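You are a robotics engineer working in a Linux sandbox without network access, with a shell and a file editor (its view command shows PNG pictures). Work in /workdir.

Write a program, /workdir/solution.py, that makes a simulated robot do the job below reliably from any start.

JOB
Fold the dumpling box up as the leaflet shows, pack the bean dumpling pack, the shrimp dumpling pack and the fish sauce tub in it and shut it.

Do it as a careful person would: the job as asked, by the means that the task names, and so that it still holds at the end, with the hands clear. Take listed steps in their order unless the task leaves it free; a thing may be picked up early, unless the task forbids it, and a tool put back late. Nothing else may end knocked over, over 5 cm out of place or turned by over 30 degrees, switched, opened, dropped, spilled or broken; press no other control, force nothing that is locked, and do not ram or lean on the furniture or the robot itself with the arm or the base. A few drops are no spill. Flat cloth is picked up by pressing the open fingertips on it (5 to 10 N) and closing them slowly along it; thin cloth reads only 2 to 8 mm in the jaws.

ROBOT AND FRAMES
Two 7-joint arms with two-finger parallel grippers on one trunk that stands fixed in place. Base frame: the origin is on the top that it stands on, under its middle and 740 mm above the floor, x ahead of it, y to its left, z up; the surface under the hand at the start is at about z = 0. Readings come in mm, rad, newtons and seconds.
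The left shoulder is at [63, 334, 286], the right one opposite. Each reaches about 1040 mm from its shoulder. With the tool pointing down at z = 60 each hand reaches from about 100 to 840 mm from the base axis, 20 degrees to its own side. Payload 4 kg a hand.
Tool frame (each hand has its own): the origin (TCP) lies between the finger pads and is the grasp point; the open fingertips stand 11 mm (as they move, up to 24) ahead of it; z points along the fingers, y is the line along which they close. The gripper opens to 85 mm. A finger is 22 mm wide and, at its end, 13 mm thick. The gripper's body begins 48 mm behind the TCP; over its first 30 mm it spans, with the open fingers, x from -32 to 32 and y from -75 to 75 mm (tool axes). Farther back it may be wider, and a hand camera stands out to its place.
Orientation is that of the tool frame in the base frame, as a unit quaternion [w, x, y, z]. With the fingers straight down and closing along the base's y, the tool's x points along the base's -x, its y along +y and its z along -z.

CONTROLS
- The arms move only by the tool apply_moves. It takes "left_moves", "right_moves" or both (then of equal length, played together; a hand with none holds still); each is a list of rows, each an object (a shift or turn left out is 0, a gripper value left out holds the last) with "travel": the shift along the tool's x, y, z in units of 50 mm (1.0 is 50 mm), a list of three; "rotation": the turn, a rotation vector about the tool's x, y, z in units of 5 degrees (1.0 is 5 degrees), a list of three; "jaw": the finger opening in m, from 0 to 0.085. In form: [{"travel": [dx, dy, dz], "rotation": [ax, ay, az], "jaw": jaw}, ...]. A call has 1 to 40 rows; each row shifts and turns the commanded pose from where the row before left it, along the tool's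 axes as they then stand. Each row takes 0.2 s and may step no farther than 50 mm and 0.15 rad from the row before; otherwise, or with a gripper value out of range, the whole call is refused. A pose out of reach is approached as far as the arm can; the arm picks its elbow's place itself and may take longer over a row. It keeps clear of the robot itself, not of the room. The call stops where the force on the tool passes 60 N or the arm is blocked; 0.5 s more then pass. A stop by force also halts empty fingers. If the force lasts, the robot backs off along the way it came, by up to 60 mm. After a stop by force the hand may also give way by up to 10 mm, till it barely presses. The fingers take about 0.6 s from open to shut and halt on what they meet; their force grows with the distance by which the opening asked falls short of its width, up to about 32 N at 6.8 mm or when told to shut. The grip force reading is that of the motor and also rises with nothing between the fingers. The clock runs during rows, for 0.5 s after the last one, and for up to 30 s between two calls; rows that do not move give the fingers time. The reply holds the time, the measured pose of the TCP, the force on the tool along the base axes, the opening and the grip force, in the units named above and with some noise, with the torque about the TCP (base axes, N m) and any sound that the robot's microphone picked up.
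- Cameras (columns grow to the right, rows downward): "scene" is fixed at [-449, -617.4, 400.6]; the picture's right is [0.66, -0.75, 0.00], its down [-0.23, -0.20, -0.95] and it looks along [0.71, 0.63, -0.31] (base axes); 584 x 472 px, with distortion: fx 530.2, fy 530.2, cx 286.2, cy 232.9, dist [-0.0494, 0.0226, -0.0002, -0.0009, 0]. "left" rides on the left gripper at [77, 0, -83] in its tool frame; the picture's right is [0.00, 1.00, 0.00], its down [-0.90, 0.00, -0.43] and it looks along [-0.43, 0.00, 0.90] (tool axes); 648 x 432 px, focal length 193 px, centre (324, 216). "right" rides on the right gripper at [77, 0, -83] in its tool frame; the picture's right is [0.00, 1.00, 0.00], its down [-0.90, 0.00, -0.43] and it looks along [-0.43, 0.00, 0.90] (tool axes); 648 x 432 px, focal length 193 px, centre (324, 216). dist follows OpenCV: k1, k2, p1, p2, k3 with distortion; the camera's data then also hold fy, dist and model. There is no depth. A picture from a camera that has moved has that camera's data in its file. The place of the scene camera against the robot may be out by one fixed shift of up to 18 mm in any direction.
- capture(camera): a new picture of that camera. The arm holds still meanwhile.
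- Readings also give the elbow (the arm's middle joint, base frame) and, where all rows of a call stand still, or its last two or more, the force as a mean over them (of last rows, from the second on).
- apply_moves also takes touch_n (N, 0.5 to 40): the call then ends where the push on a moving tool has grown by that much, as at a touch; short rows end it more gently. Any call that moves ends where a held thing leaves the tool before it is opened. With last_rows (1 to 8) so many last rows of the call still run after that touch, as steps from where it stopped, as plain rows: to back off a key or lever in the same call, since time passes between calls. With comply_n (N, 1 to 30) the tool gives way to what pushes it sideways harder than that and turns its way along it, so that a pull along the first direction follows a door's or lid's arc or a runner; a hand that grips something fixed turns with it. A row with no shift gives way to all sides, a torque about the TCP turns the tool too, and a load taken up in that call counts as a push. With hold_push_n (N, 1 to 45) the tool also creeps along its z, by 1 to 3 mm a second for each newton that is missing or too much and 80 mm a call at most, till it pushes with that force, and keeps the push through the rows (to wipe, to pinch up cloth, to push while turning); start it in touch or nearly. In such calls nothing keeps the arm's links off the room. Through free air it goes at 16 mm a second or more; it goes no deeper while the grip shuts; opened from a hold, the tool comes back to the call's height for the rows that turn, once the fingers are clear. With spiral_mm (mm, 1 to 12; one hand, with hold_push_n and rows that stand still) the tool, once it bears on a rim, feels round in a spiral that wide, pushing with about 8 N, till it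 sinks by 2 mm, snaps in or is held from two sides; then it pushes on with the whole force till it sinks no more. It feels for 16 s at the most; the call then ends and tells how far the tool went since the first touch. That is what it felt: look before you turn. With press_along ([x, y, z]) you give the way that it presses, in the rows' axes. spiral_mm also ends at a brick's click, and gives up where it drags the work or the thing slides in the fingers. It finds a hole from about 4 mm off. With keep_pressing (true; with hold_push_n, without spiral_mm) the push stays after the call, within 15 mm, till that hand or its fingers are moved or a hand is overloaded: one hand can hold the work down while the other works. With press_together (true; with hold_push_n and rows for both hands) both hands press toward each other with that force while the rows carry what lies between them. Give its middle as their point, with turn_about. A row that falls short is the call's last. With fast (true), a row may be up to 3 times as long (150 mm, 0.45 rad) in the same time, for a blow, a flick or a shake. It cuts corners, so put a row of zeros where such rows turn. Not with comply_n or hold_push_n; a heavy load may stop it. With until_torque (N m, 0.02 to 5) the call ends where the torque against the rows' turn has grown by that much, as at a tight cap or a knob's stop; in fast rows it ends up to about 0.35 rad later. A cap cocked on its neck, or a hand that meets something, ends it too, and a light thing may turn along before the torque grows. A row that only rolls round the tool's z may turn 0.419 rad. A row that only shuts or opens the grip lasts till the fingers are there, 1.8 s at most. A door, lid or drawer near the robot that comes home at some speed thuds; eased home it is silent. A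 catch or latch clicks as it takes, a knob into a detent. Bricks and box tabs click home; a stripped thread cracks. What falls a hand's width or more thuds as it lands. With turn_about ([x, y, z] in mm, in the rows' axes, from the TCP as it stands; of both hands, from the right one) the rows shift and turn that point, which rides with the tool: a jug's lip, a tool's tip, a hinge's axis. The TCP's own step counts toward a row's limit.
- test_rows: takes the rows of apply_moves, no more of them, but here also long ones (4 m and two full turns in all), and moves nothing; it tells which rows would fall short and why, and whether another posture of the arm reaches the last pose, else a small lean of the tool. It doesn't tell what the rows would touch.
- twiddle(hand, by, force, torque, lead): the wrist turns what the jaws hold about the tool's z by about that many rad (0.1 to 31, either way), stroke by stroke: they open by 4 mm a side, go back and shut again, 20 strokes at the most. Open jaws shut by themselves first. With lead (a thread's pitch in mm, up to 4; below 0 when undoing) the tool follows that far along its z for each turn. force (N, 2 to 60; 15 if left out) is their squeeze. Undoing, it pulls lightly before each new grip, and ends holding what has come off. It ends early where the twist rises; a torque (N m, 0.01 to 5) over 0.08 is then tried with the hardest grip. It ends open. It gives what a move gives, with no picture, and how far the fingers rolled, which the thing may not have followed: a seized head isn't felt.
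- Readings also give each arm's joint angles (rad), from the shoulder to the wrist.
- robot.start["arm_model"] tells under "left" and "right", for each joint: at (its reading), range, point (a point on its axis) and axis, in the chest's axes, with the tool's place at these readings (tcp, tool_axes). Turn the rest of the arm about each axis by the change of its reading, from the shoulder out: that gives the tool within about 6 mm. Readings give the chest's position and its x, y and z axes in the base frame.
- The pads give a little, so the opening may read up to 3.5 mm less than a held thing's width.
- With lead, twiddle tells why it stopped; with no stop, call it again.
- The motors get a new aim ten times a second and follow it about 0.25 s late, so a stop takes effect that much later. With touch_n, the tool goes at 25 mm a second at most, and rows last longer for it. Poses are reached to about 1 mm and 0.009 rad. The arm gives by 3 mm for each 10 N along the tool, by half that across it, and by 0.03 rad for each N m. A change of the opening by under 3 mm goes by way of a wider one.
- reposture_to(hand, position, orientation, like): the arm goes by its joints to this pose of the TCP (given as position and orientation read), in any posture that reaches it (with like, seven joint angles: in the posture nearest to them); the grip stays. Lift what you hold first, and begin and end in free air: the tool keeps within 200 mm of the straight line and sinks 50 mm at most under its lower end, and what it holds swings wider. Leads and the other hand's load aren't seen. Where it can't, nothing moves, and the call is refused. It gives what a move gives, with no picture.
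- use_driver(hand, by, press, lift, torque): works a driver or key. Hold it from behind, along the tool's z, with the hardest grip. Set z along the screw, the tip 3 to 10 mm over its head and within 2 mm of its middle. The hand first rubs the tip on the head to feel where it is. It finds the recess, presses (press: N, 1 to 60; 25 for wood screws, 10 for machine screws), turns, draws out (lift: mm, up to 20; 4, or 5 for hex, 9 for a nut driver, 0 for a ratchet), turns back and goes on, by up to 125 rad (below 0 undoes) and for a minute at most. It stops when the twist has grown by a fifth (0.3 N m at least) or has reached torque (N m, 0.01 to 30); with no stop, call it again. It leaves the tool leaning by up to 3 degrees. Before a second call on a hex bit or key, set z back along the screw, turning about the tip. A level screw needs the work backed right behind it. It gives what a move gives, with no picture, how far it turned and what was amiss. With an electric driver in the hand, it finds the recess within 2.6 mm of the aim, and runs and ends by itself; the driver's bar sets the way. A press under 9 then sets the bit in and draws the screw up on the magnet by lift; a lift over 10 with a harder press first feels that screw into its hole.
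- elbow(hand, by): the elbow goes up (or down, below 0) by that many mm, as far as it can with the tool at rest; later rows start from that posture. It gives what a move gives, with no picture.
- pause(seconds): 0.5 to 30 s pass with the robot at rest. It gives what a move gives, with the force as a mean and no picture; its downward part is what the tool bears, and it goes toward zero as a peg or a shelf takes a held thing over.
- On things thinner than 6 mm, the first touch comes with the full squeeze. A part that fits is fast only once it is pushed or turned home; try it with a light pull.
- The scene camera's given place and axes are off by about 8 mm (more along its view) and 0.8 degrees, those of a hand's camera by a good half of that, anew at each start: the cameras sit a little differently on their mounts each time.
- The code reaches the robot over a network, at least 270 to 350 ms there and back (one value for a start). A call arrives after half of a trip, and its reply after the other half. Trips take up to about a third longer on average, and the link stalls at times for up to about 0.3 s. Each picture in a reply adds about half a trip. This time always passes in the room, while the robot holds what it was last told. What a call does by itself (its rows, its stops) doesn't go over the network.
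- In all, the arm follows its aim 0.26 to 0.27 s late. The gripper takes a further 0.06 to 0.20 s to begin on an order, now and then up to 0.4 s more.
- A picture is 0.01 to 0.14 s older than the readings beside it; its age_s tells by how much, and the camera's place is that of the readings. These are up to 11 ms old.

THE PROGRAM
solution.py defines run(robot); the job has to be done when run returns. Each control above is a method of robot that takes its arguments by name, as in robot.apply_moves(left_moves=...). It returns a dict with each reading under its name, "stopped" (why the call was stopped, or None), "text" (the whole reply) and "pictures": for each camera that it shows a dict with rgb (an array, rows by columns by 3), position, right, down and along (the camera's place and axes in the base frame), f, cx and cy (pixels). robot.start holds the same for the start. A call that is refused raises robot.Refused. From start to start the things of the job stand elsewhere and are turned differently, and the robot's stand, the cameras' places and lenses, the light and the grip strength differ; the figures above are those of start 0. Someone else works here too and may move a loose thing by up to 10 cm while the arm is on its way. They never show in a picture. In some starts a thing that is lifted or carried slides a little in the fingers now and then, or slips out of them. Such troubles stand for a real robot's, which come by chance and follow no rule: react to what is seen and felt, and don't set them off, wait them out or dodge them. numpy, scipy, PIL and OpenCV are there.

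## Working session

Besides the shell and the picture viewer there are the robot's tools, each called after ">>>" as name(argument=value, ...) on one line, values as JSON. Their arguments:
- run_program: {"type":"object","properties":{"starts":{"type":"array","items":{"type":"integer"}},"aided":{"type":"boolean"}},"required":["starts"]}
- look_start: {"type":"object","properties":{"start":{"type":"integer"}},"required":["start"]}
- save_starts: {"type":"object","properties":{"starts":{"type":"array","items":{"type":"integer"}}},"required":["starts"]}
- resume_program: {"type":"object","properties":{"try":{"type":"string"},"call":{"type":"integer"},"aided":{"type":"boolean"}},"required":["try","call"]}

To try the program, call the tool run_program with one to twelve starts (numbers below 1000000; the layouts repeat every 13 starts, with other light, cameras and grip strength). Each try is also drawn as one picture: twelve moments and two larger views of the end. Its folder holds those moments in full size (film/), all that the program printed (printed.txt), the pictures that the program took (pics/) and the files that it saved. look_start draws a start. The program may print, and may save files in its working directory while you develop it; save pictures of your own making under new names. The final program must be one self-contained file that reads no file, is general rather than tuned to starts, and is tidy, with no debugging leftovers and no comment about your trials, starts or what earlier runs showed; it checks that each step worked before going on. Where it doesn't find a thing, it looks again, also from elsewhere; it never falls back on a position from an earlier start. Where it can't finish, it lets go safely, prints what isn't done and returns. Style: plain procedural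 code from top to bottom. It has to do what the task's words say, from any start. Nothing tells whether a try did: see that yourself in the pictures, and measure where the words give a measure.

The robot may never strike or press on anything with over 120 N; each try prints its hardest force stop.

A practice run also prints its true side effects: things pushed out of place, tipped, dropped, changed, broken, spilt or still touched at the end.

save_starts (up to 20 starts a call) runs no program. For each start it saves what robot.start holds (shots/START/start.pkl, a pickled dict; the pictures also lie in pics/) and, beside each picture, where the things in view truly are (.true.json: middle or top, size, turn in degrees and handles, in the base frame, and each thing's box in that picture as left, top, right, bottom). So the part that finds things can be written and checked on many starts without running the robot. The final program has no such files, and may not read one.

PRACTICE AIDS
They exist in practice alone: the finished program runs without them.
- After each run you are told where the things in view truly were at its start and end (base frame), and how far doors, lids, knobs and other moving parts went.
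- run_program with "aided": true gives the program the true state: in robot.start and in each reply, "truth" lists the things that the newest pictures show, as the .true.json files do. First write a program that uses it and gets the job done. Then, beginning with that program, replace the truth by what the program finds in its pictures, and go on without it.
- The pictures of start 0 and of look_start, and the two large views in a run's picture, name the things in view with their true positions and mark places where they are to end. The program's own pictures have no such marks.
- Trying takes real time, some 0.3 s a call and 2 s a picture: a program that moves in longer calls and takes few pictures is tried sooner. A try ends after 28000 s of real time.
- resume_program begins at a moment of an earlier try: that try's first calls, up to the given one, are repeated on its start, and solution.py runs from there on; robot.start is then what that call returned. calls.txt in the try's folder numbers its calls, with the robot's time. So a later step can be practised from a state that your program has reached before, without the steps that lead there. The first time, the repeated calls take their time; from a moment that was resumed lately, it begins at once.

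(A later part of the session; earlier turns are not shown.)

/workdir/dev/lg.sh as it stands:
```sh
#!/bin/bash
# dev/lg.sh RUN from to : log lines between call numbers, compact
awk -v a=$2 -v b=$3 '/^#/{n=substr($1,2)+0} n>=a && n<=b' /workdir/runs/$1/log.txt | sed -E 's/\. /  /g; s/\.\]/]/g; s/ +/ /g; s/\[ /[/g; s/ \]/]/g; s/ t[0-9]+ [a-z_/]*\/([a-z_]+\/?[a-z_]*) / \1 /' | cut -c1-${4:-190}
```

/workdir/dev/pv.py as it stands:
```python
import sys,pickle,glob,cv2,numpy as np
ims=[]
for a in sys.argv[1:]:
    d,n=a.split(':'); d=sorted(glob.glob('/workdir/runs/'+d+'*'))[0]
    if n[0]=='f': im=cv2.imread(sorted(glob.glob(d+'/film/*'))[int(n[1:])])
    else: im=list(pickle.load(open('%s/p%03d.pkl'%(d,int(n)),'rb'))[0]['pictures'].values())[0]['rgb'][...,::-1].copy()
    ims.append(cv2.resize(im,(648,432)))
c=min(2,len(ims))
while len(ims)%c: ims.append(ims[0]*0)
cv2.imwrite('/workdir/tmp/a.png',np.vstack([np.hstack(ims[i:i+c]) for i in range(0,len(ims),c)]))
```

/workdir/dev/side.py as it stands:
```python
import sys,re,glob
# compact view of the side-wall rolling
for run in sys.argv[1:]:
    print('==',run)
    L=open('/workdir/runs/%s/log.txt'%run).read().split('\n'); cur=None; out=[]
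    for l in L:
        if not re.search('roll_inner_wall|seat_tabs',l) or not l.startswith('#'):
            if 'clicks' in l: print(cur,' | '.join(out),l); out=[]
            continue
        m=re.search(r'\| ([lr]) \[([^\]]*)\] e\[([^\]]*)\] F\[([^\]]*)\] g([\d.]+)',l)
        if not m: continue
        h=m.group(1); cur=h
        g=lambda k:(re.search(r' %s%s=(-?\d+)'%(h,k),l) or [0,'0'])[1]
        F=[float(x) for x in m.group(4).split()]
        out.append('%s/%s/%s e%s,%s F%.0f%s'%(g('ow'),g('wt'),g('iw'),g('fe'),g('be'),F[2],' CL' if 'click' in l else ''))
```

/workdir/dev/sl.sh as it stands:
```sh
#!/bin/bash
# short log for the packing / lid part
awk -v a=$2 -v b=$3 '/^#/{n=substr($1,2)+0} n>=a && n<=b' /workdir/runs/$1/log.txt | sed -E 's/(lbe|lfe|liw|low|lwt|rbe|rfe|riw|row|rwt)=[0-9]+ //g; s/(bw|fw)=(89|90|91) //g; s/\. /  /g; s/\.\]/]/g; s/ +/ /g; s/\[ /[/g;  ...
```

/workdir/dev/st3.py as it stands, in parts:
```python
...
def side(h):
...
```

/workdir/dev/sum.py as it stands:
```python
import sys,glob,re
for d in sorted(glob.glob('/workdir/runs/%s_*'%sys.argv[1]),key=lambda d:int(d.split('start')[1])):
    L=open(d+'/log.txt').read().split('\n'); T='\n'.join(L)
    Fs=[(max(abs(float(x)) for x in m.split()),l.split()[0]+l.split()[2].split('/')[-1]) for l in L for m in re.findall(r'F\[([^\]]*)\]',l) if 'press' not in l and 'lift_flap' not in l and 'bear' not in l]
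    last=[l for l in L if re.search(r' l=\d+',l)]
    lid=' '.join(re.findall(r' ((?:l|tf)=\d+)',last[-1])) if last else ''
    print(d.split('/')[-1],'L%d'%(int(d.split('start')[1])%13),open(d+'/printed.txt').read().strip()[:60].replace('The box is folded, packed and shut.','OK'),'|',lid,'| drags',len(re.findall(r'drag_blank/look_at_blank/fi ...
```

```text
truly, at the start (base frame, mm): dumpling box middle [188.0, 171.0, 1.0], turned -80.0 degrees; bean dumpling pack middle [177.0, -291.0, 9.0], turned 169.0 degrees; dumpling box inside top [192.0, 172.0, 2.0], turned -80.0 degrees; shrimp dumpling pack middle [179.0, -102.0, 9.0], turned 48.0 degrees; fish sauce tub middle [183.0, -201.0, 9.0], turned 3.0 degrees; leaflet middle [380.0, -281.0, 133.0], turned -92.0 degrees; dumpling box tuck flap middle [441.0, 215.0, 1.0], turned to -0.0 degrees (shut 90.0, open 0.0); dumpling box lid middle [359.0, 201.0, 1.0], turned to -0.0 degrees (shut 90.0, open 0.0); dumpling box right lid wing middle [377.0, 99.0, 1.0], turned to 0.0 degrees (shut 90.0, open 0.0); dumpling box back wall middle [274.0, 186.0, 1.0], turned to -0.0 degrees (shut 90.0, open 0.0); dumpling box left lid wing middle [342.0, 302.0, 1.0], turned to 0.0 degrees (shut 90.0, open 0.0); dumpling box right back ear middle [290.0, 80.0, 1.0], turned to 0.0 degrees (shut 90.0, open 0.0); dumpling box left back ear middle [254.0, 291.0, 1.0], turned to 0.0 degrees (shut 90.0, open 0.0); dumpling box right inner wall middle [220.0, -18.0, 1.0], turned to 0.0 degrees (shut 90.0, open 0.0); dumpling box right outer wall middle [208.0, 53.0, 1.0], turned to -0.0 degrees (shut 90.0, open 0.0); dumpling box right wall top middle [214.0, 17.0, 1.0], turned to 0.0 degrees (shut 90.0, open 0.0)
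truly, at the end (base frame, mm): dumpling box left wall top middle [439.0, 429.0, 69.0], turned to 90.7 degrees (shut 90.0, open 0.0); dumpling box lid middle [444.0, 346.0, 69.0], turned to 91.3 degrees (shut 90.0, open 0.0); dumpling box left lid wing middle [441.0, 420.0, 43.0], turned to 96.2 degrees (shut 90.0, open 0.0); dumpling box tuck flap middle [391.0, 344.0, 38.0], turned to 88.2 degrees (shut 90.0, open 0.0); dumpling box front wall middle [388.0, 344.0, 35.0], turned to 90.3 degrees (shut 90.0, open 0.0); dumpling box left inner wall middle [439.0, 426.0, 36.0], turned to 88.7 degrees (shut 90.0, open 0.0); dumpling box left outer wall middle [438.0, 431.0, 35.0], turned to 89.6 degrees (shut 90.0, open 0.0); dumpling box right wall top middle [444.0, 262.0, 69.0], turned to 88.7 degrees (shut 90.0, open 0.0); dumpling box back wall middle [495.0, 347.0, 35.0], turned to 88.9 degrees (shut 90.0, open 0.0); dumpling box right lid wing middle [446.0, 271.0, 43.0], turned to 96.4 degrees (shut 90.0, open 0.0); dumpling box right inner wall middle [444.0, 265.0, 36.0], turned to 90.6 degrees (shut 90.0, open 0.0); dumpling box right outer wall middle [444.0, 259.0, 35.0], turned to 89.6 degrees (shut 90.0, open 0.0)
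truly, parts that move: dumpling box tuck flap turns from 90 (shut) to 0 (open) degrees: -0 at the start, -0 to 113.3 on the way, 88.2 at the end; dumpling box lid turns from 90 (shut) to 0 (open) degrees: -0 at the start, -2 to 91.3 on the way, 91.3 at the end; dumpling box right lid wing turns from 90 (shut) to 0 (open) degrees: 0 at the start, 0 to 172 on the way, 96.4 at the end; dumpling box back wall turns from 90 (shut) to 0 (open) degrees: -0 at the start, -0.1 to 90.2 on the way, 88.9 at the end; dumpling box left lid wing turns from 90 (shut) to 0 (open) degrees: 0 at the start, 0 to 172 on the way, 96.2 at the end; dumpling box right back ear turns from 90 (shut) to 0 (open) degrees: 0 at the start, 0 to 172 on the way, 89.7 at the end; dumpling box left back ear turns from 90 (shut) to 0 (open) degrees: 0 at the start, 0 to 172 on the way, 89.5 at the end; dumpling box right inner wall turns from 90 (shut) to 0 (open) degrees: 0 at the start, -0.1 to 105.8 on the way, 90.6 at the end
The box is folded, packed and shut.

start 20: the program ran to its end; ended at 891 s after 337 calls; force stops 0; side effects: none; picture: runs/055_start20/film.png
truly, at the start (base frame, mm): dumpling box middle [93.0, 166.0, 1.0], turned -87.0 degrees; bean dumpling pack middle [34.0, -218.0, 9.0], turned 121.0 degrees; dumpling box inside top [97.0, 166.0, 2.0], turned -87.0 degrees; shrimp dumpling pack middle [172.0, -230.0, 9.0], turned -20.0 degrees; fish sauce tub middle [198.0, -25.0, 9.0], turned -121.0 degrees; leaflet middle [355.0, -297.0, 133.0], turned -93.0 degrees; dumpling box tuck flap middle [350.0, 180.0, 1.0], turned to -0.0 degrees (shut 90.0, open 0.0); dumpling box lid middle [267.0, 175.0, 1.0], turned to -0.0 degrees (shut 90.0, open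 0.0); dumpling box left lid wing middle [262.0, 278.0, 1.0], turned to 0.0 degrees (shut 90.0, open 0.0); dumpling box right lid wing middle [273.0, 72.0, 1.0], turned to 0.0 degrees (shut 90.0, open 0.0); dumpling box back wall middle [181.0, 171.0, 1.0], turned to -0.0 degrees (shut 90.0, open 0.0); dumpling box left back ear middle [173.0, 277.0, 1.0], turned to 0.0 degrees (shut 90.0, open 0.0); dumpling box right back ear middle [185.0, 64.0, 1.0], turned to 0.0 degrees (shut 90.0, open 0.0); dumpling box right inner wall middle [104.0, -26.0, 1.0], turned to 0.0 degrees (shut 90.0, open 0.0); dumpling box right wall top middle [102.0, 10.0, 1.0], turned to 0.0 degrees (shut 90.0, open 0.0)
truly, at the end (base frame, mm): dumpling box left wall top middle [443.0, 427.0, 69.0], turned to 90.5 degrees (shut 90.0, open 0.0); dumpling box lid middle [445.0, 343.0, 69.0], turned to 90.5 degrees (shut 90.0, open 0.0); dumpling box left lid wing middle [444.0, 416.0, 43.0], turned to 99.3 degrees (shut 90.0, open 0.0); dumpling box tuck flap middle [393.0, 342.0, 37.0], turned to 89.1 degrees (shut 90.0, open 0.0); dumpling box front wall middle [391.0, 342.0, 35.0], turned to 90.0 degrees (shut 90.0, open 0.0); dumpling box left inner wall middle [443.0, 424.0, 36.0], turned to 88.9 degrees (shut 90.0, open 0.0); dumpling box left outer wall middle [443.0, 429.0, 35.0], turned to 89.6 degrees (shut 90.0, open 0.0); dumpling box right wall top middle [445.0, 259.0, 69.0], turned to 88.2 degrees (shut 90.0, open 0.0); dumpling box back wall middle [498.0, 344.0, 35.0], turned to 90.0 degrees (shut 90.0, open 0.0); dumpling box right lid wing middle [446.0, 268.0, 43.0], turned to 96.1 degrees (shut 90.0, open 0.0); dumpling box right inner wall middle [445.0, 262.0, 36.0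], turned to 91.1 degrees (shut 90.0, open 0.0); dumpling box right outer wall middle [445.0, 257.0, 35.0], turned to 89.6 degrees (shut 90.0, open 0.0)
truly, parts that move: dumpling box tuck flap turns from 90 (shut) to 0 (open) degrees: -0 at the start, -0 to 113.1 on the way, 89.1 at the end; dumpling box lid turns from 90 (shut) to 0 (open) degrees: -0 at the start, -1.4 to 90.5 on the way, 90.5 at the end; dumpling box left lid wing turns from 90 (shut) to 0 (open) degrees: 0 at the start, 0 to 172 on the way, 99.3 at the end; dumpling box right lid wing turns from 90 (shut) to 0 (open) degrees: 0 at the start, 0 to 172 on the way, 96.1 at the end; dumpling box back wall turns from 90 (shut) to 0 (open) degrees: -0 at the start, -0.1 to 90.3 on the way, 90 at the end; dumpling box left back ear turns from 90 (shut) to 0 (open) degrees: 0 at the start, 0 to 172 on the way, 89.5 at the end; dumpling box right back ear turns from 90 (shut) to 0 (open) degrees: 0 at the start, 0 to 172 on the way, 89.5 at the end; dumpling box right inner wall turns from 90 (shut) to 0 (open) degrees: 0 at the start, 0 to 104.9 on the way, 91.1 at the end
The box is folded, packed and shut.

start 21: the program ran to its end; ended at 862 s after 326 calls; force stops 0; side effects: none; picture: runs/055_start21/film.png
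truly, at the start (base frame, mm): dumpling box middle [74.0, 175.0, 1.0], turned -97.0 degrees; bean dumpling pack middle [161.0, -211.0, 9.0], turned 97.0 degrees; dumpling box inside top [78.0, 174.0, 2.0], turned -97.0 degrees; shrimp dumpling pack middle [18.0, -190.0, 9.0], turned 109.0 degrees; fish sauce tub middle [140.0, -99.0, 9.0], turned 84.0 degrees; leaflet middle [387.0, -250.0, 133.0], turned -93.0 degrees; dumpling box tuck flap middle [329.0, 142.0, 1.0], turned to -0.0 degrees (shut 90.0, open 0.0); dumpling box left lid wing middle [260.0, 255.0, 1.0], turned to 0.0 degrees (shut 90.0, open 0.0); dumpling box lid middle [247.0, 153.0, 1.0], turned to -0.0 degrees (shut 90.0, open 0.0); dumpling box left back ear middle [173.0, 270.0, 1.0], turned to 0.0 degrees (shut 90.0, open 0.0); dumpling box right lid wing middle [234.0, 50.0, 1.0], turned to 0.0 degrees (shut 90.0, open 0.0); dumpling box back wall middle [161.0, 164.0, 1.0], turned to -0.0 degrees (shut 90.0, open 0.0)
truly, at the end (base frame, mm): dumpling box left wall top middle [441.0, 432.0, 69.0], turned to 91.3 degrees (shut 90.0, open 0.0); dumpling box lid middle [445.0, 348.0, 69.0], turned to 90.2 degrees (shut 90.0, open 0.0); dumpling box left lid wing middle [442.0, 422.0, 44.0], turned to 99.4 degrees (shut 90.0, open 0.0); dumpling box tuck flap middle [392.0, 347.0, 38.0], turned to 89.5 degrees (shut 90.0, open 0.0); dumpling box front wall middle [390.0, 347.0, 35.0], turned to 90.4 degrees (shut 90.0, open 0.0); dumpling box left inner wall middle [441.0, 429.0, 35.0], turned to 88.1 degrees (shut 90.0, open 0.0); dumpling box left outer wall middle [441.0, 434.0, 35.0], turned to 89.6 degrees (shut 90.0, open 0.0); dumpling box right wall top middle [445.0, 265.0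, 69.0], turned to 88.5 degrees (shut 90.0, open 0.0); dumpling box back wall middle [497.0, 350.0, 35.0], turned to 89.9 degrees (shut 90.0, open 0.0); dumpling box right lid wing middle [446.0, 274.0, 43.0], turned to 96.4 degrees (shut 90.0, open 0.0); dumpling box right inner wall middle [445.0, 267.0, 36.0], turned to 90.9 degrees (shut 90.0, open 0.0); dumpling box right outer wall middle [445.0, 262.0, 35.0], turned to 89.6 degrees (shut 90.0, open 0.0); leaflet middle [387.0, -250.0, 133.0], turned -93.0 degrees
truly, parts that move: dumpling box tuck flap turns from 90 (shut) to 0 (open) degrees: -0 at the start, -0 to 113.1 on the way, 89.5 at the end; dumpling box left lid wing turns from 90 (shut) to 0 (open) degrees: 0 at the start, 0 to 172 on the way, 99.4 at the end; dumpling box lid turns from 90 (shut) to 0 (open) degrees: -0 at the start, -2.2 to 90.2 on the way, 90.2 at the end; dumpling box left back ear turns from 90 (shut) to 0 (open) degrees: 0 at the start, 0 to 172 on the way, 89.5 at the end; dumpling box right lid wing turns from 90 (shut) to 0 (open) degrees: 0 at the start, 0 to 172 on the way, 96.4 at the end; dumpling box back wall turns from 90 (shut) to 0 (open) degrees: -0 at the start, -0.1 to 90.1 on the way, 89.9 at the end; dumpling box right back ear turns from 90 (shut) to 0 (open) degrees: 0 at the start, 0 to 172 on the way, 89.7 at the end; dumpling box right inner wall turns from 90 (shut) to 0 (open) degrees: 0 at the start, 0 to 105.2 on the way, 90.9 at the end
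The box is folded, packed and shut.

start 22: the program ran to its end; ended at 857 s after 331 calls; force stops 0; side effects: none; picture: runs/055_start22/film.png
truly, at the start (base frame, mm): dumpling box middle [150.0, 163.0, 1.0], turned -70.0 degrees; bean dumpling pack middle [8.0, -183.0, 9.0], turned -171.0 degrees; dumpling box inside top [154.0, 164.0, 2.0], turned -70.0 degrees; shrimp dumpling pack middle [190.0, -103.0, 9.0], turned 21.0 degrees; fish sauce tub middle [102.0, -209.0, 9.0], turned 138.0 degrees; leaflet middle [370.0, -218.0, 133.0], turned -92.0 degrees; dumpling box tuck flap middle [391.0, 252.0, 1.0], turned to -0.0 degrees (shut 90.0, open 0.0); dumpling box lid middle [313.0, 223.0, 1.0], turned to -0.0 degrees (shut 90.0, open 0.0); dumpling box right lid wing middle [349.0, 126.0, 1.0], turned to 0.0 degrees (shut 90.0, open 0.0); dumpling box left lid wing middle [278.0, 320.0, 1.0], turned to 0.0 degrees (shut 90.0, open 0.0); dumpling box back wall middle [232.0, 193.0, 1.0], turned to -0.0 degrees (shut 90.0, open 0.0); dumpling box right back ear middle [268.0, 92.0, 1.0], turned to 0.0 degrees (shut 90.0, open 0.0); dumpling box right inner wall middle [216.0, -17.0, 1.0], turned to 0.0 degrees (shut 90.0, open 0.0); dumpling box left back ear middle [194.0, 293.0, 1.0], turned to 0.0 degrees (shut 90.0, open 0.0); dumpling box right wall top middle [204.0, 16.0, 1.0], turned to 0.0 degrees (shut 90.0, open 0.0); dumpling box right outer wall middle [191.0, 50.0, 1.0], turned to -0.0 degrees (shut 90.0, open 0.0)
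truly, at the end (base frame, mm): dumpling box left wall top middle [440.0, 429.0, 69.0], turned to 90.7 degrees (shut 90.0, open 0.0); dumpling box lid middle [444.0, 345.0, 69.0], turned to 90.1 degrees (shut 90.0, open 0.0); dumpling box left lid wing middle [441.0, 419.0, 44.0], turned to 99.0 degrees (shut 90.0, open 0.0); dumpling box tuck flap middle [392.0, 344.0, 38.0], turned to 89.5 degrees (shut 90.0, open 0.0); dumpling box front wall middle [390.0, 344.0, 35.0], turned to 90.3 degrees (shut 90.0, open 0.0); dumpling box left inner wall middle [440.0, 426.0, 36.0], turned to 88.7 degrees (shut 90.0, open 0.0); dumpling box left outer wall middle [440.0, 431.0, 35.0], turned to 89.6 degrees (shut 90.0, open 0.0); dumpling box right wall top middle [445.0, 261.0, 69.0], turned to 87.9 degrees (shut 90.0, open 0.0); dumpling box back wall middle [496.0, 347.0, 35.0], turned to 90.0 degrees (shut 90.0, open 0.0); dumpling box right lid wing middle [446.0, 270.0, 43.0], turned to 96.0 degrees (shut 90.0, open 0.0); dumpling box right inner wall middle [445.0, 264.0, 36.0], turned to 91.5 degrees (shut 90.0, open 0.0); dumpling box right outer wall middle [446.0, 259.0, 35.0], turned to 89.6 degrees (shut 90.0, open 0.0); leaflet middle [370.0, -218.0, 133.0], turned -92.0 degrees
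truly, parts that move: dumpling box tuck flap turns from 90 (shut) to 0 (open) degrees: -0 at the start, -0 to 113.2 on the way, 89.5 at the end; dumpling box lid turns from 90 (shut) to 0 (open) degrees: -0 at the start, -1.5 to 90.1 on the way, 90.1 at the end; dumpling box right lid wing turns from 90 (shut) to 0 (open) degrees: 0 at the start, 0 to 172 on the way, 96 at the end; dumpling box left lid wing turns from 90 (shut) to 0 (open) degrees: 0 at the start, 0 to 172 on the way, 99 at the end; dumpling box back wall turns from 90 (shut) to 0 (open) degrees: -0 at the start, -0.1 to 90.1 on the way, 90 at the end; dumpling box right back ear turns from 90 (shut) to 0 (open) degrees: 0 at the start, 0 to 172 on the way, 89.5 at the end; dumpling box right inner wall turns from 90 (shut) to 0 (open) degrees: 0 at the start, 0 to 107.3 on the way, 91.5 at the end; dumpling box left back ear turns from 90 (shut) to 0 (open) degrees: 0 at the start, 0 to 172 on the way, 89.5 at the end
The box is folded, packed and shut.

start 24: the program ran to its end; ended at 848 s after 321 calls; force stops 0; side effects: none; picture: runs/055_start24/film.png
truly, at the start (base frame, mm): dumpling box middle [188.0, 205.0, 1.0], turned -79.0 degrees; bean dumpling pack middle [66.0, -217.0, 9.0], turned 157.0 degrees; dumpling box inside top [192.0, 206.0, 2.0], turned -79.0 degrees; shrimp dumpling pack middle [113.0, -58.0, 9.0], turned 48.0 degrees; fish sauce tub middle [206.0, -122.0, 9.0], turned 9.0 degrees; leaflet middle [394.0, -143.0, 133.0], turned -91.0 degrees; dumpling box left lid wing middle [340.0, 339.0, 1.0], turned to 0.0 degrees (shut 90.0, open 0.0); dumpling box tuck flap middle [441.0, 253.0, 1.0], turned to -0.0 degrees (shut 90.0, open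 0.0); dumpling box lid middle [359.0, 238.0, 1.0], turned to -0.0 degrees (shut 90.0, open 0.0); dumpling box left back ear middle [252.0, 326.0, 1.0], turned to 0.0 degrees (shut 90.0, open 0.0); dumpling box right inner wall middle [225.0, 16.0, 1.0], turned to 0.0 degrees (shut 90.0, open 0.0); dumpling box back wall middle [274.0, 221.0, 1.0], turned to -0.0 degrees (shut 90.0, open 0.0); dumpling box right wall top middle [218.0, 51.0, 1.0], turned to 0.0 degrees (shut 90.0, open 0.0); dumpling box right lid wing middle [379.0, 137.0, 1.0], turned to 0.0 degrees (shut 90.0, open 0.0); dumpling box right back ear middle [293.0, 116.0, 1.0], turned to 0.0 degrees (shut 90.0, open 0.0); dumpling box right outer wall middle [211.0, 87.0, 1.0], turned to -0.0 degrees (shut 90.0, open 0.0)
truly, at the end (base frame, mm): dumpling box left wall top middle [437.0, 429.0, 69.0], turned to 89.9 degrees (shut 90.0, open 0.0); dumpling box lid middle [444.0, 345.0, 68.0], turned to 94.3 degrees (shut 90.0, open 0.0); dumpling box left lid wing middle [442.0, 418.0, 42.0], turned to 99.2 degrees (shut 90.0, open 0.0); dumpling box tuck flap middle [390.0, 343.0, 36.0], turned to 85.1 degrees (shut 90.0, open 0.0); dumpling box front wall middle [386.0, 343.0, 35.0], turned to 90.8 degrees (shut 90.0, open 0.0); dumpling box left inner wall middle [437.0, 426.0, 36.0], turned to 89.5 degrees (shut 90.0, open 0.0); dumpling box left outer wall middle [437.0, 431.0, 35.0], turned to 89.6 degrees (shut 90.0, open 0.0); dumpling box right wall top middle [442.0, 261.0, 69.0], turned to 89.0 degrees (shut 90.0, open 0.0); dumpling box back wall middle [495.0, 346.0, 35.0], turned to 87.0 degrees (shut 90.0, open 0.0); dumpling box right lid wing middle [446.0, 270.0, 42.0], turned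 to 96.1 degrees (shut 90.0, open 0.0); dumpling box right inner wall middle [442.0, 264.0, 36.0], turned to 90.3 degrees (shut 90.0, open 0.0); dumpling box right outer wall middle [442.0, 259.0, 35.0], turned to 89.6 degrees (shut 90.0, open 0.0); leaflet middle [394.0, -143.0, 133.0], turned -91.0 degrees
truly, parts that move: dumpling box left lid wing turns from 90 (shut) to 0 (open) degrees: 0 at the start, 0 to 172 on the way, 99.2 at the end; dumpling box tuck flap turns from 90 (shut) to 0 (open) degrees: -0 at the start, -0 to 113.2 on the way, 85.1 at the end; dumpling box lid turns from 90 (shut) to 0 (open) degrees: -0 at the start, -2.7 to 94.3 on the way, 94.3 at the end; dumpling box left back ear turns from 90 (shut) to 0 (open) degrees: 0 at the start, 0 to 172 on the way, 89.5 at the end; dumpling box right inner wall turns from 90 (shut) to 0 (open) degrees: 0 at the start, 0 to 106.1 on the way, 90.3 at the end; dumpling box back wall turns from 90 (shut) to 0 (open) degrees: -0 at the start, -0.2 to 90.1 on the way, 87 at the end; dumpling box right wall top turns from 90 (shut) to 0 (open) degrees: 0 at the start, 0 to 102.9 on the way, 89 at the end; dumpling box right lid wing turns from 90 (shut) to 0 (open) degrees: 0 at the start, 0 to 172 on the way, 96.1 at the end
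The box is folded, packed and shut.

start 25: the program ran to its end; ended at 401 s after 163 calls; force stops 0; side effects: order box front is still touched; picture: runs/055_start25/film.png
truly, at the start (base frame, mm): dumpling box middle [103.0, 153.0, 1.0], turned -83.0 degrees; bean dumpling pack middle [156.0, -285.0, 9.0], turned -176.0 degrees; dumpling box inside top [107.0, 154.0, 2.0], turned -83.0 degrees; shrimp dumpling pack middle [110.0, -155.0, 9.0], turned -179.0 degrees; fish sauce tub middle [203.0, -127.0, 9.0], turned 0.0 degrees; leaflet middle [387.0, -228.0, 133.0], turned -89.0 degrees; dumpling box tuck flap middle [358.0, 185.0, 1.0], turned to -0.0 degrees (shut 90.0, open 0.0); dumpling box right lid wing middle [289.0, 73.0, 1.0], turned to 0.0 degrees (shut 90.0, open 0.0); dumpling box lid middle [276.0, 175.0, 1.0], turned to -0.0 degrees (shut 90.0, open 0.0); dumpling box right back ear middle [202.0, 58.0, 1.0], turned to 0.0 degrees (shut 90.0, open 0.0); dumpling box back wall middle [190.0, 164.0, 1.0], turned to -0.0 degrees (shut 90.0, open 0.0); dumpling box left lid wing middle [263.0, 277.0, 1.0], turned to 0.0 degrees (shut 90.0, open 0.0); dumpling box left back ear middle [175.0, 270.0, 1.0], turned to 0.0 degrees (shut 90.0, open 0.0); dumpling box right inner wall middle [127.0, -37.0, 1.0], turned to 0.0 degrees (shut 90.0, open 0.0); dumpling box right outer wall middle [118.0, 34.0, 1.0], turned to -0.0 degrees (shut 90.0, open 0.0); dumpling box right wall top middle [123.0, -2.0, 1.0], turned to 0.0 degrees (shut 90.0, open 0.0)
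truly, at the end (base frame, mm): dumpling box middle [442.0, 358.0, 69.0], turned -90.0 degrees; bean dumpling pack middle [156.0, -285.0, 9.0], turned -176.0 degrees; dumpling box inside top [446.0, 358.0, 69.0], turned -90.0 degrees; shrimp dumpling pack middle [110.0, -155.0, 9.0], turned -179.0 degrees; fish sauce tub middle [203.0, -127.0, 9.0], turned 0.0 degrees; dumpling box front wall middle [384.0, 367.0, 103.0], turned to 81.4 degrees (shut 90.0, open 0.0); dumpling box left front ear middle [407.0, 443.0, 85.0], turned to 103.3 degrees (shut 90.0, open 0.0); dumpling box right inner wall middle [444.0, 211.0, 174.0], turned to -8.4 degrees (shut 90.0, open 0.0); dumpling box right wall top middle [443.0, 235.0, 148.0], turned to 0.7 degrees (shut 90.0, open 0.0); dumpling box right front ear middle [408.0, 290.0, 124.0], turned to 99.4 degrees (shut 90.0, open 0.0); dumpling box left back ear middle [473.0, 446.0, 79.0], turned to 92.1 degrees (shut 90.0, open 0.0); dumpling box right outer wall middle [442.0, 256.0, 118.0], turned to 40.8 degrees (shut 90.0, open 0.0); dumpling box lid middle [499.0, 388.0, 183.0], turned to 3.4 degrees (shut 90.0, open 0.0); dumpling box back wall middle [497.0, 366.0, 100.0], turned to 88.8 degrees (shut 90.0, open 0.0); dumpling box left lid wing middle [499.0, 488.0, 158.0], turned to 1.1 degrees (shut 90.0, open 0.0); dumpling box right lid wing middle [499.0, 288.0, 209.0], turned to 0.1 degrees (shut 90.0, open 0.0)
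truly, parts that move: dumpling box tuck flap turns from 90 (shut) to 0 (open) degrees: -0 at the start, -0 to 0.5 on the way, 0.4 at the end; dumpling box right lid wing turns from 90 (shut) to 0 (open) degrees: 0 at the start, -0.1 to 4 on the way, 0.1 at the end; dumpling box lid turns from 90 (shut) to 0 (open) degrees: -0 at the start, -0 to 3.4 on the way, 3.4 at the end; dumpling box right back ear turns from 90 (shut) to 0 (open) degrees: 0 at the start, 0 to 172 on the way, 89.4 at the end; dumpling box back wall turns from 90 (shut) to 0 (open) degrees: -0 at the start, -0 to 90.6 on the way, 88.8 at the end; dumpling box left lid wing turns from 90 (shut) to 0 (open) degrees: 0 at the start, 0 to 1.2 on the way, 1.1 at the end; dumpling box left back ear turns from 90 (shut) to 0 (open) degrees: 0 at the start, 0 to 172 on the way, 92.1 at the end; dumpling box right inner wall turns from 90 (shut) to 0 (open) degrees: 0 at the start, -23.1 to 3 on the way, -8.4 at the end
Stopped: an arm could not go its way. Not done: lock the side walls; pack the three items; shut the lid
```

```bash
cd /workdir; python3 dev/sum.py 055
```

```text
055_start13 L0 OK | l=90 tf=89 | drags 2 ears 2 clicks ['2', '2'] seat 0 slips 1 picks 4 wings 2 F [(10, '#105raise_back_wall'), (12, '#36drag_blank')] WRIST raise_back_wall/grip WRIST raise_back_wall
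055_start14 L1 OK | l=90 tf=90 | drags 2 ears 2 clicks ['2', '2'] seat 1 slips 0 picks 3 wings 2 F [(15, '#170seat_tabs'), (22, '#166seat_tabs')] WRIST raise_back_wall/grip SPIN WRIST get_ready WRIST raise_back_wall
055_start15 L2 OK | l=91 tf=89 | drags 2 ears 2 clicks ['2', '2'] seat 0 slips 0 picks 3 wings 2 F [(11, '#193seat_tabs'), (12, '#165seat_tabs')] WRIST raise_back_wall/grip SPIN WRIST raise_back_wall
055_start16 L3 Stopped: the shrimp dumpling pack could not be put in the bo | l=2 | drags 2 ears 2 clicks ['2', '2'] seat 0 slips 0 picks 9 wings 0 F [(18, '#218seat_tabs'), (20, '#190seat_tabs')] WRIST raise_back_wall/grip WRIST raise_back_wall
055_start17 L4 OK | l=91 tf=89 | drags 2 ears 2 clicks ['2', '2'] seat 0 slips 0 picks 3 wings 2 F [(13, '#39drag_blank'), (14, '#199seat_tabs')] WRIST raise_back_wall/grip WRIST get_ready WRIST raise_back_wall
055_start18 L5 OK | l=91 tf=89 | drags 2 ears 2 clicks ['2', '2'] seat 0 slips 0 picks 3 wings 2 F [(16, '#194seat_tabs'), (16, '#166seat_tabs')] WRIST raise_back_wall/grip SPIN WRIST raise_back_wall
055_start19 L6 OK | l=91 tf=88 | drags 2 ears 2 clicks ['2', '2'] seat 0 slips 2 picks 5 wings 2 F [(11, '#170seat_tabs'), (14, '#198seat_tabs')] WRIST raise_back_wall/grip SPIN WRIST get_ready WRIST raise_back_wall
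055_start20 L7 OK | l=90 tf=89 | drags 2 ears 2 clicks ['2', '2'] seat 0 slips 1 picks 4 wings 2 F [(12, '#166seat_tabs'), (13, '#194seat_tabs')] WRIST raise_back_wall/grip SPIN WRIST get_ready WRIST raise_back_wall
055_start21 L8 OK | l=90 tf=90 | drags 2 ears 2 clicks ['2', '2'] seat 0 slips 0 picks 3 wings 2 F [(14, '#197seat_tabs'), (14, '#169seat_tabs')] WRIST raise_back_wall/grip SPIN WRIST get_ready WRIST raise_back_wall
055_start22 L9 OK | l=90 tf=90 | drags 2 ears 2 clicks ['2', '2'] seat 0 slips 0 picks 3 wings 2 F [(10, '#203seat_tabs'), (10, '#38drag_blank')] WRIST raise_back_wall/grip SPIN WRIST get_ready WRIST raise_back_wall
055_start24 L11 OK | l=94 tf=85 | drags 2 ears 2 clicks ['2', '2'] seat 0 slips 0 picks 3 wings 2 F [(9, '#37drag_blank'), (10, '#26drag_blank')] WRIST raise_back_wall/grip SPIN WRIST get_ready WRIST raise_back_wall
055_start25 L12 Stopped: an arm could not go its way. Not done: lock the sid | l=3 | drags 2 ears 2 clicks [] seat 0 slips 0 picks 0 wings 0 F [(9, '#36drag_blank'), (13, '#158raise_side_wall')] WRIST raise_back_wall/grip WRIST raise_back_wall/workdir/dev/sum.py:7: SyntaxWarning: invalid escape sequence '\w'
  print(d.split('/')[-1],'L%d'%(int(d.split('start')[1])%13),open(d+'/printed.txt').read().strip()[:60].replace('The box is folded, packed and shut.','OK'),'|',lid,'| drags',len(re.findall(r'drag_blank/look_at_blank/find_box\n',T))-1,'ears',len(re.findall('angle \w+ back ear',T)),'clicks',re.findall(r'>> clicks (\d)',T),'seat',len(re.findall(r'seat_tabs/grip',T))//2,'slips',len(re.findall(r'(?:pack_item|pick_up|set_down).*held thing',T)),'picks',len(re.findall(r'PIC \S*pick_up',T)),'wings',len(re.findall('angle \w+ wing',T)),'F',[(round(f),n) for f,n in sorted(Fs)[-2:]],*set(re.findall('SPIN|WRIST (?!feel)\S+',T)))
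/workdir/dev/sum.py:7: SyntaxWarning: invalid escape sequence '\w'
  print(d.split('/')[-1],'L%d'%(int(d.split('start')[1])%13),open(d+'/printed.txt').read().strip()[:60].replace('The box is folded, packed and shut.','OK'),'|',lid,'| drags',len(re.findall(r'drag_blank/look_at_blank/find_box\n',T))-1,'ears',len(re.findall('angle \w+ back ear',T)),'clicks',re.findall(r'>> clicks (\d)',T),'seat',len(re.findall(r'seat_tabs/grip',T))//2,'slips',len(re.findall(r'(?:pack_item|pick_up|set_down).*held thing',T)),'picks',len(re.findall(r'PIC \S*pick_up',T)),'wings',len(re.findall('angle \w+ wing',T)),'F',[(round(f),n) for f,n in sorted(Fs)[-2:]],*set(re.findall('SPIN|WRIST (?!feel)\S+',T)))
/workdir/dev/sum.py:7: SyntaxWarning: invalid escape sequence '\S'
  print(d.split('/')[-1],'L%d'%(int(d.split('start')[1])%13),open(d+'/printed.txt').read().strip()[:60].replace('The box is folded, packed and shut.','OK'),'|',lid,'| drags',len(re.findall(r'drag_blank/look_at_blank/find_box\n',T))-1,'ears',len(re.findall('angle \w+ back ear',T)),'clicks',re.findall(r'>> clicks (\d)',T),'seat',len(re.findall(r'seat_tabs/grip',T))//2,'slips',len(re.findall(r'(?:pack_item|pick_up|set_down).*held thing',T)),'picks',len(re.findall(r'PIC \S*pick_up',T)),'wings',len(re.findall('angle \w+ wing',T)),'F',[(round(f),n) for f,n in sorted(Fs)[-2:]],*set(re.findall('SPIN|WRIST (?!feel)\S+',T)))
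```

```bash
cd /workdir; sed -i "s/re.findall('angle/re.findall(r'angle/g; s/re.findall('SPIN/re.findall(r'SPIN/" dev/sum.py
dev/sl.sh 055_start16 0 999 200 | grep -A14 "PIC.*find_items" | sed -n '/shri.*79/,$p' | sed -E "s/\('bean[^)]*\)//" | sed -n 32,62p | cut -c1-200; echo; dev/lg.sh 055_start25 148 163 230
```

```text
 >> shrimp dumpling pack [79.7 -205.4 5.2] 1.0
 >> tub 190.0 -184.0 0.27 1.13 0.89 0.22
 >> grasp ((-22.07), (12.02), array([87.8, -204.7, 25.8, 185.2, 24.9, 2.3]), 25, 54)
 >> grasp ((-22.07), (12.02), array([87.8, -204.7, 25.8, 185.2, 24.9, 2.3]), 25, 54)
#250 pick_up B[446 345 1] y0 t0 | l [-313.2 -550.1 117.4] e[0.9 -1.2 1] F[-0.3 -0.6 -0.5] g85.1 
#251 PIC pack_items/pack_item/pick_up  ('shri', [79.0, -206.0, 9.0], -174.0, 0) ('fish', [189.0, -184.0, 9.0], 179.0, 0)
 >> shrimp dumpling pack None 0.6
 >> tub 191.67 -183.39 0.27 1.08 0.86 0.22
#252 pick_up B[446 345 1] y0 t0 | l [-264.9 -438.9 170.9] e[-0.7 -1 0.9] F[0.2 0.7 0.6] g85.1 
#253 pack_item B[446 345 1] y0 t0 | l [-74.5 -173.5 230] e[0.4 1.7 0] F[-0.4 0.1 0.6] g85.1 
#254 lies_in_box B[446 345 1] y0 t0 | l [-26.6 1.7 168.3] e[-1.6 1.7 -1.7] F[0.5 0.4 -0.3] g85.1 
#255 PIC pack_items/pack_item/lies_in_box  ('shri', [79.0, -206.0, 9.0], -174.0, 0) ('fish', [189.0, -184.0, 9.0], 179.0, 0)
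 >> shrimp dumpling pack None 0.6
 >> shrimp dumpling pack None 0.6
--
#260 PIC pack_items/pack_item/find_items  ('shri', [79.0, -206.0, 9.0], -174.0, 0) ('fish', [189.0, -184.0, 9.0], 179.0, 0)
 >> shrimp dumpling pack [80.2 -205.5 6.3] 0.89
 >> tub 190.0 -182.0 0.29 1.13 0.92 0.26
 >> grasp ((-20.81), (16.28), array([90.1, -204.4, 25.8, 186.3, 30.8, 3.4]), 31, 54)
 >> grasp ((-20.81), (16.28), array([90.1, -204.4, 25.8, 186.3, 30.8, 3.4]), 31, 54)
#261 pick_up B[446 345 1] y0 t0 | l [-302.5 -546.1 113.3] e[0.2 0.6 1.8] F[-0.5 -0.4 0.2] g85.1 
#262 PIC pack_items/pack_item/pick_up  ('shri', [79.0, -206.0, 9.0], -174.0, 0) ('fish', [189.0, -184.0, 9.0], 179.0, 0)
 >> shrimp dumpling pack None 0.6
 >> tub 192.17 -183.53 0.26 1.06 0.88 0.20
#263 pick_up B[446 345 1] y0 t0 | l [-264.1 -438.4 171.3] e[0.1 -0.5 1.3] F[0.5 0.6 0.2] g85.1 
#264 pack_item B[446 345 1] y0 t0 | l [-75.5 -174.6 227.5] e[-0.6 0.6 -2.5] F[0.6 -0.7 -0.6] g85.1 
#265 lies_in_box B[446 345 1] y0 t0 | l [-27.1 -0.3 166.6] e[-2.1 -0.3 -3.4] F[0.2 0.2 -0.5] g85.1 
#266 PIC pack_items/pack_item/lies_in_box  ('shri', [79.0, -206.0, 9.0], -174.0, 0) ('fish', [189.0, -184.0, 9.0], 179.0, 0)
 >> shrimp dumpling pack None 0.6
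 >> shrimp dumpling pack None 0.6
--

#148 turn_front_ear bw=90 fw=89 lbe=92 lfe=172 rbe=89 rfe=172 B[446 344 2] y0 t0 | r [-51.1 -57.5 52.5] e[-0.6 -0.5 0.5] F[-0.3 -1.3 0.4] g7.6 
#149 let_go bw=89 fw=89 lbe=92 lfe=172 rbe=89 rfe=172 B[445 344 2] y0 t0 | r [-52.5 -57.9 52.9] e[1.7 -0.7 0.7] F[1.8 -0.1 0.3] g7.6 
#150 grip bw=90 fw=90 lbe=92 lfe=172 rbe=89 rfe=153 B[444 344 2] y-1 t0 | r [-53.9 -57.6 52.6] e[0.3 -0.4 0.4] F[0.5 0 0.1] g40.1 
#151 let_go bw=90 fw=90 lbe=92 lfe=172 rbe=89 rfe=100 B[444 344 2] y0 t0 | r [-54.4 -67.4 126.2] e[1.7 0.4 -0.4] F[-0.2 -0.3 0.6] g40.1 
MARK 151 fold_sides
#152 raise_side_wall bw=90 fw=90 lbe=92 lfe=172 rfe=100 B[444 344 2] y0 t0 | r [-101.1 -158.7 130.7] e[-1.1 1.3 0.7] F[-0.1 -0 -0.3] g0.1 
#153 raise_side_wall bw=88 fw=89 lbe=92 lfe=172 llw=1 low=8 lwt=2 rfe=100 B[441 345 19] y-1 t10 | l [-54.5 66.2 57.4] e[-1 -0.2 1.2] F[-1.1 0 -0.3] g7.6 
#154 raise_side_wall bw=87 fw=90 lbe=92 lfe=172 llw=1 low=8 lwt=1 rfe=100 B[441 345 19] y-1 t10 | r [-84.5 -192.6 28.6] e[0.4 1.5 -0.2] F[0.2 -0.1 -0.6] g0.1 
#155 raise_side_wall bw=88 fw=89 lbe=92 lfe=172 llw=1 low=8 lwt=2 rfe=100 B[443 346 19] y0 t10 | r [-60 -194 30.2] e[-0.1 0.1 1.4] F[-1.7 1 0.2] g0.1 
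#156 raise_side_wall bw=89 fw=88 lbe=92 lfe=172 lwt=1 rbe=89 rfe=100 riw=3 row=29 rwt=4 B[443 344 3] y0 t1 | r [-59.6 -185.2 49.4] e[0.3 0 1.6] F[-1 -0.7 0.6] g0.1 | l [-54.3 56.4 53.4] e[-0.8 -0.6 1.4] F[0.3 0 -0.1] g7.6 
#157 raise_side_wall bw=91 fw=88 lbe=92 lfe=172 llw=1 lwt=1 rfe=100 riw=3 row=28 rwt=4 B[444 344 3] y0 t1 | l [-51.9 56.6 53.1] e[-1.4 -0.4 1.1] F[-0.7 0.5 -0.3] g7.6 
#158 raise_side_wall bw=90 fw=89 lbe=92 lfe=172 low=7 rbe=89 rfe=100 riw=-23 rlw=4 row=80 rwt=-12 B[446 347 12] y0 t7 | r [-60.2 -109.8 118] e[-6.8 -6 -2.9] F[-11.7 -12.8 -0.7] g0.1 
#159 roll_inner_wall bw=90 fw=89 lbe=92 lfe=172 low=8 rbe=89 rfe=100 riw=-19 rlw=1 row=79 rwt=-8 B[446 347 12] y0 t7 | r [-62.6 -105.8 120.1] e[-58.2 -41.8 20.3] F[-3.6 -1.4 0.3] g0.1 ['stopped in row 11 (right hand): the arm was 
MARK 159 fault
#160 grip bw=90 fw=79 lbe=92 lfe=154 low=5 rbe=89 rfe=100 riw=-19 rlw=1 row=78 rwt=-7 B[445 349 14] y0 t7 | l [-51.1 63.2 56.2] e[0 0.1 0.1] F[-0.3 0.2 0.4] g28.1 
#161 t394 withdraw bw=90 fw=80 lbe=92 lfe=150 rbe=89 rfe=100 riw=-2 row=68 rwt=6 B[442 386 59] y0 t16 | l [-51.6 69.6 145.3] e[0.6 -0.7 -0.3] F[-0.5 -0.5 -0.3] g28.1 
#162 grip bw=90 fw=80 lbe=92 lfe=150 l=3 rfe=99 riw=-7 row=73 rwt=3 B[442 392 57] y0 t17 | r [-60.8 -107 119.4] e[-0.3 -0.9 -0.4] F[-2.9 -1.2 -0.3] g19.7 
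#163 t401 withdraw bw=89 fw=81 lbe=92 lfe=103 llw=1 l=3 rfe=99 riw=-8 row=41 B[442 358 69] y0 t15 | r [-68.2 -100.1 207.3] e[1.2 -0.3 -1.3] F[0.1 -0.3 -0.1] g19.8 
```

```bash
cd /workdir; ls runs/055_start25/film; grep -h "^#15[89]" runs/055_start25/log.txt | cut -c170-; python3 dev/pv.py 055_start16:251 055_start16:262 055_start25:f10 055_start25:f11; for s in 13 14 15 17 18 19 20 21 22 24 16; do grep raise_side_wall runs/055_start$s/log.txt | awk 'NR==7||NR==14' | sed -E 's/.* ([lr]) \[([^]]*)\] e\[([^]]*)\] F\[([^]]*)\].*/\1 e[\3] F[\4]/; s/ +/ /g' | tr '\n' ' '; echo; done
```

```text
00_0s.png
01_28s.png
02_55s.png
03_75s.png
04_102s.png
05_125s.png
06_160s.png
07_189s.png
08_238s.png
09_280s.png
10_352s.png
11_401s.png
18. ] e[-6.8 -6.  -2.9] F[-11.7 -12.8  -0.7] g0.1 
0.1] e[-58.2 -41.8  20.3] F[-3.6 -1.4  0.3] g0.1 ['stopped in row 11 (right hand): the arm was blocked; the commanded pose is now the measured one']
r e[-0. 0.7 0. ] F[-0.3 -0.9 -0.1] l e[0.2 0.5 0.6] F[-1.2 0. 1.5] 
r e[-0.5 -0.2 -0.3] F[-0.7 -0.3 0. ] l e[ 0.1 -0.5 -0.4] F[-0.6 0.2 0.6] 
r e[-1.1 -0.2 -0.8] F[-0.9 0.6 0. ] l e[-0.4 0.7 0.1] F[-0.4 -0.5 0.6] 
r e[-1.3 1. -1.1] F[ 0.2 -1. 0.4] l e[-1.4 0.9 2.8] F[-0.3 0.6 -0.2] 
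r e[-1.4 1.1 0.2] F[ 0.1 -0.1 -0.7] l e[-0.5 1.3 0.5] F[-0.1 0.4 0.4] 
r e[-1.2 0.4 -0.2] F[-1.5 -0.4 -0.6] l e[-0.3 0.5 0.6] F[-0.1 0.4 -0.6] 
r e[-1. -0.7 0.7] F[-0.5 -0.9 -0.7] l e[0.3 1. 0.5] F[0. 0.7 0.6] 
r e[-1. 0.3 -0.6] F[-1. -0.6 -0.3] l e[-1.6 -0.2 1.4] F[-0.4 0.3 -0.2] 
r e[-0.5 -0.4 0.9] F[ 0.2 -0.8 -0.7] l e[ 0.4 -0.1 -0.4] F[-0.6 0. 0.4] 
r e[-1.3 -0.4 -0.6] F[-1. -0.1 0.2] l e[-0.2 -0.2 1.9] F[0. 0.3 0. ] 
r e[-0.6 0.2 0.9] F[-0.3 0.4 -0.6] l e[-0.8 0.8 0.5] F[ 0. -0.4 0.3] 
```

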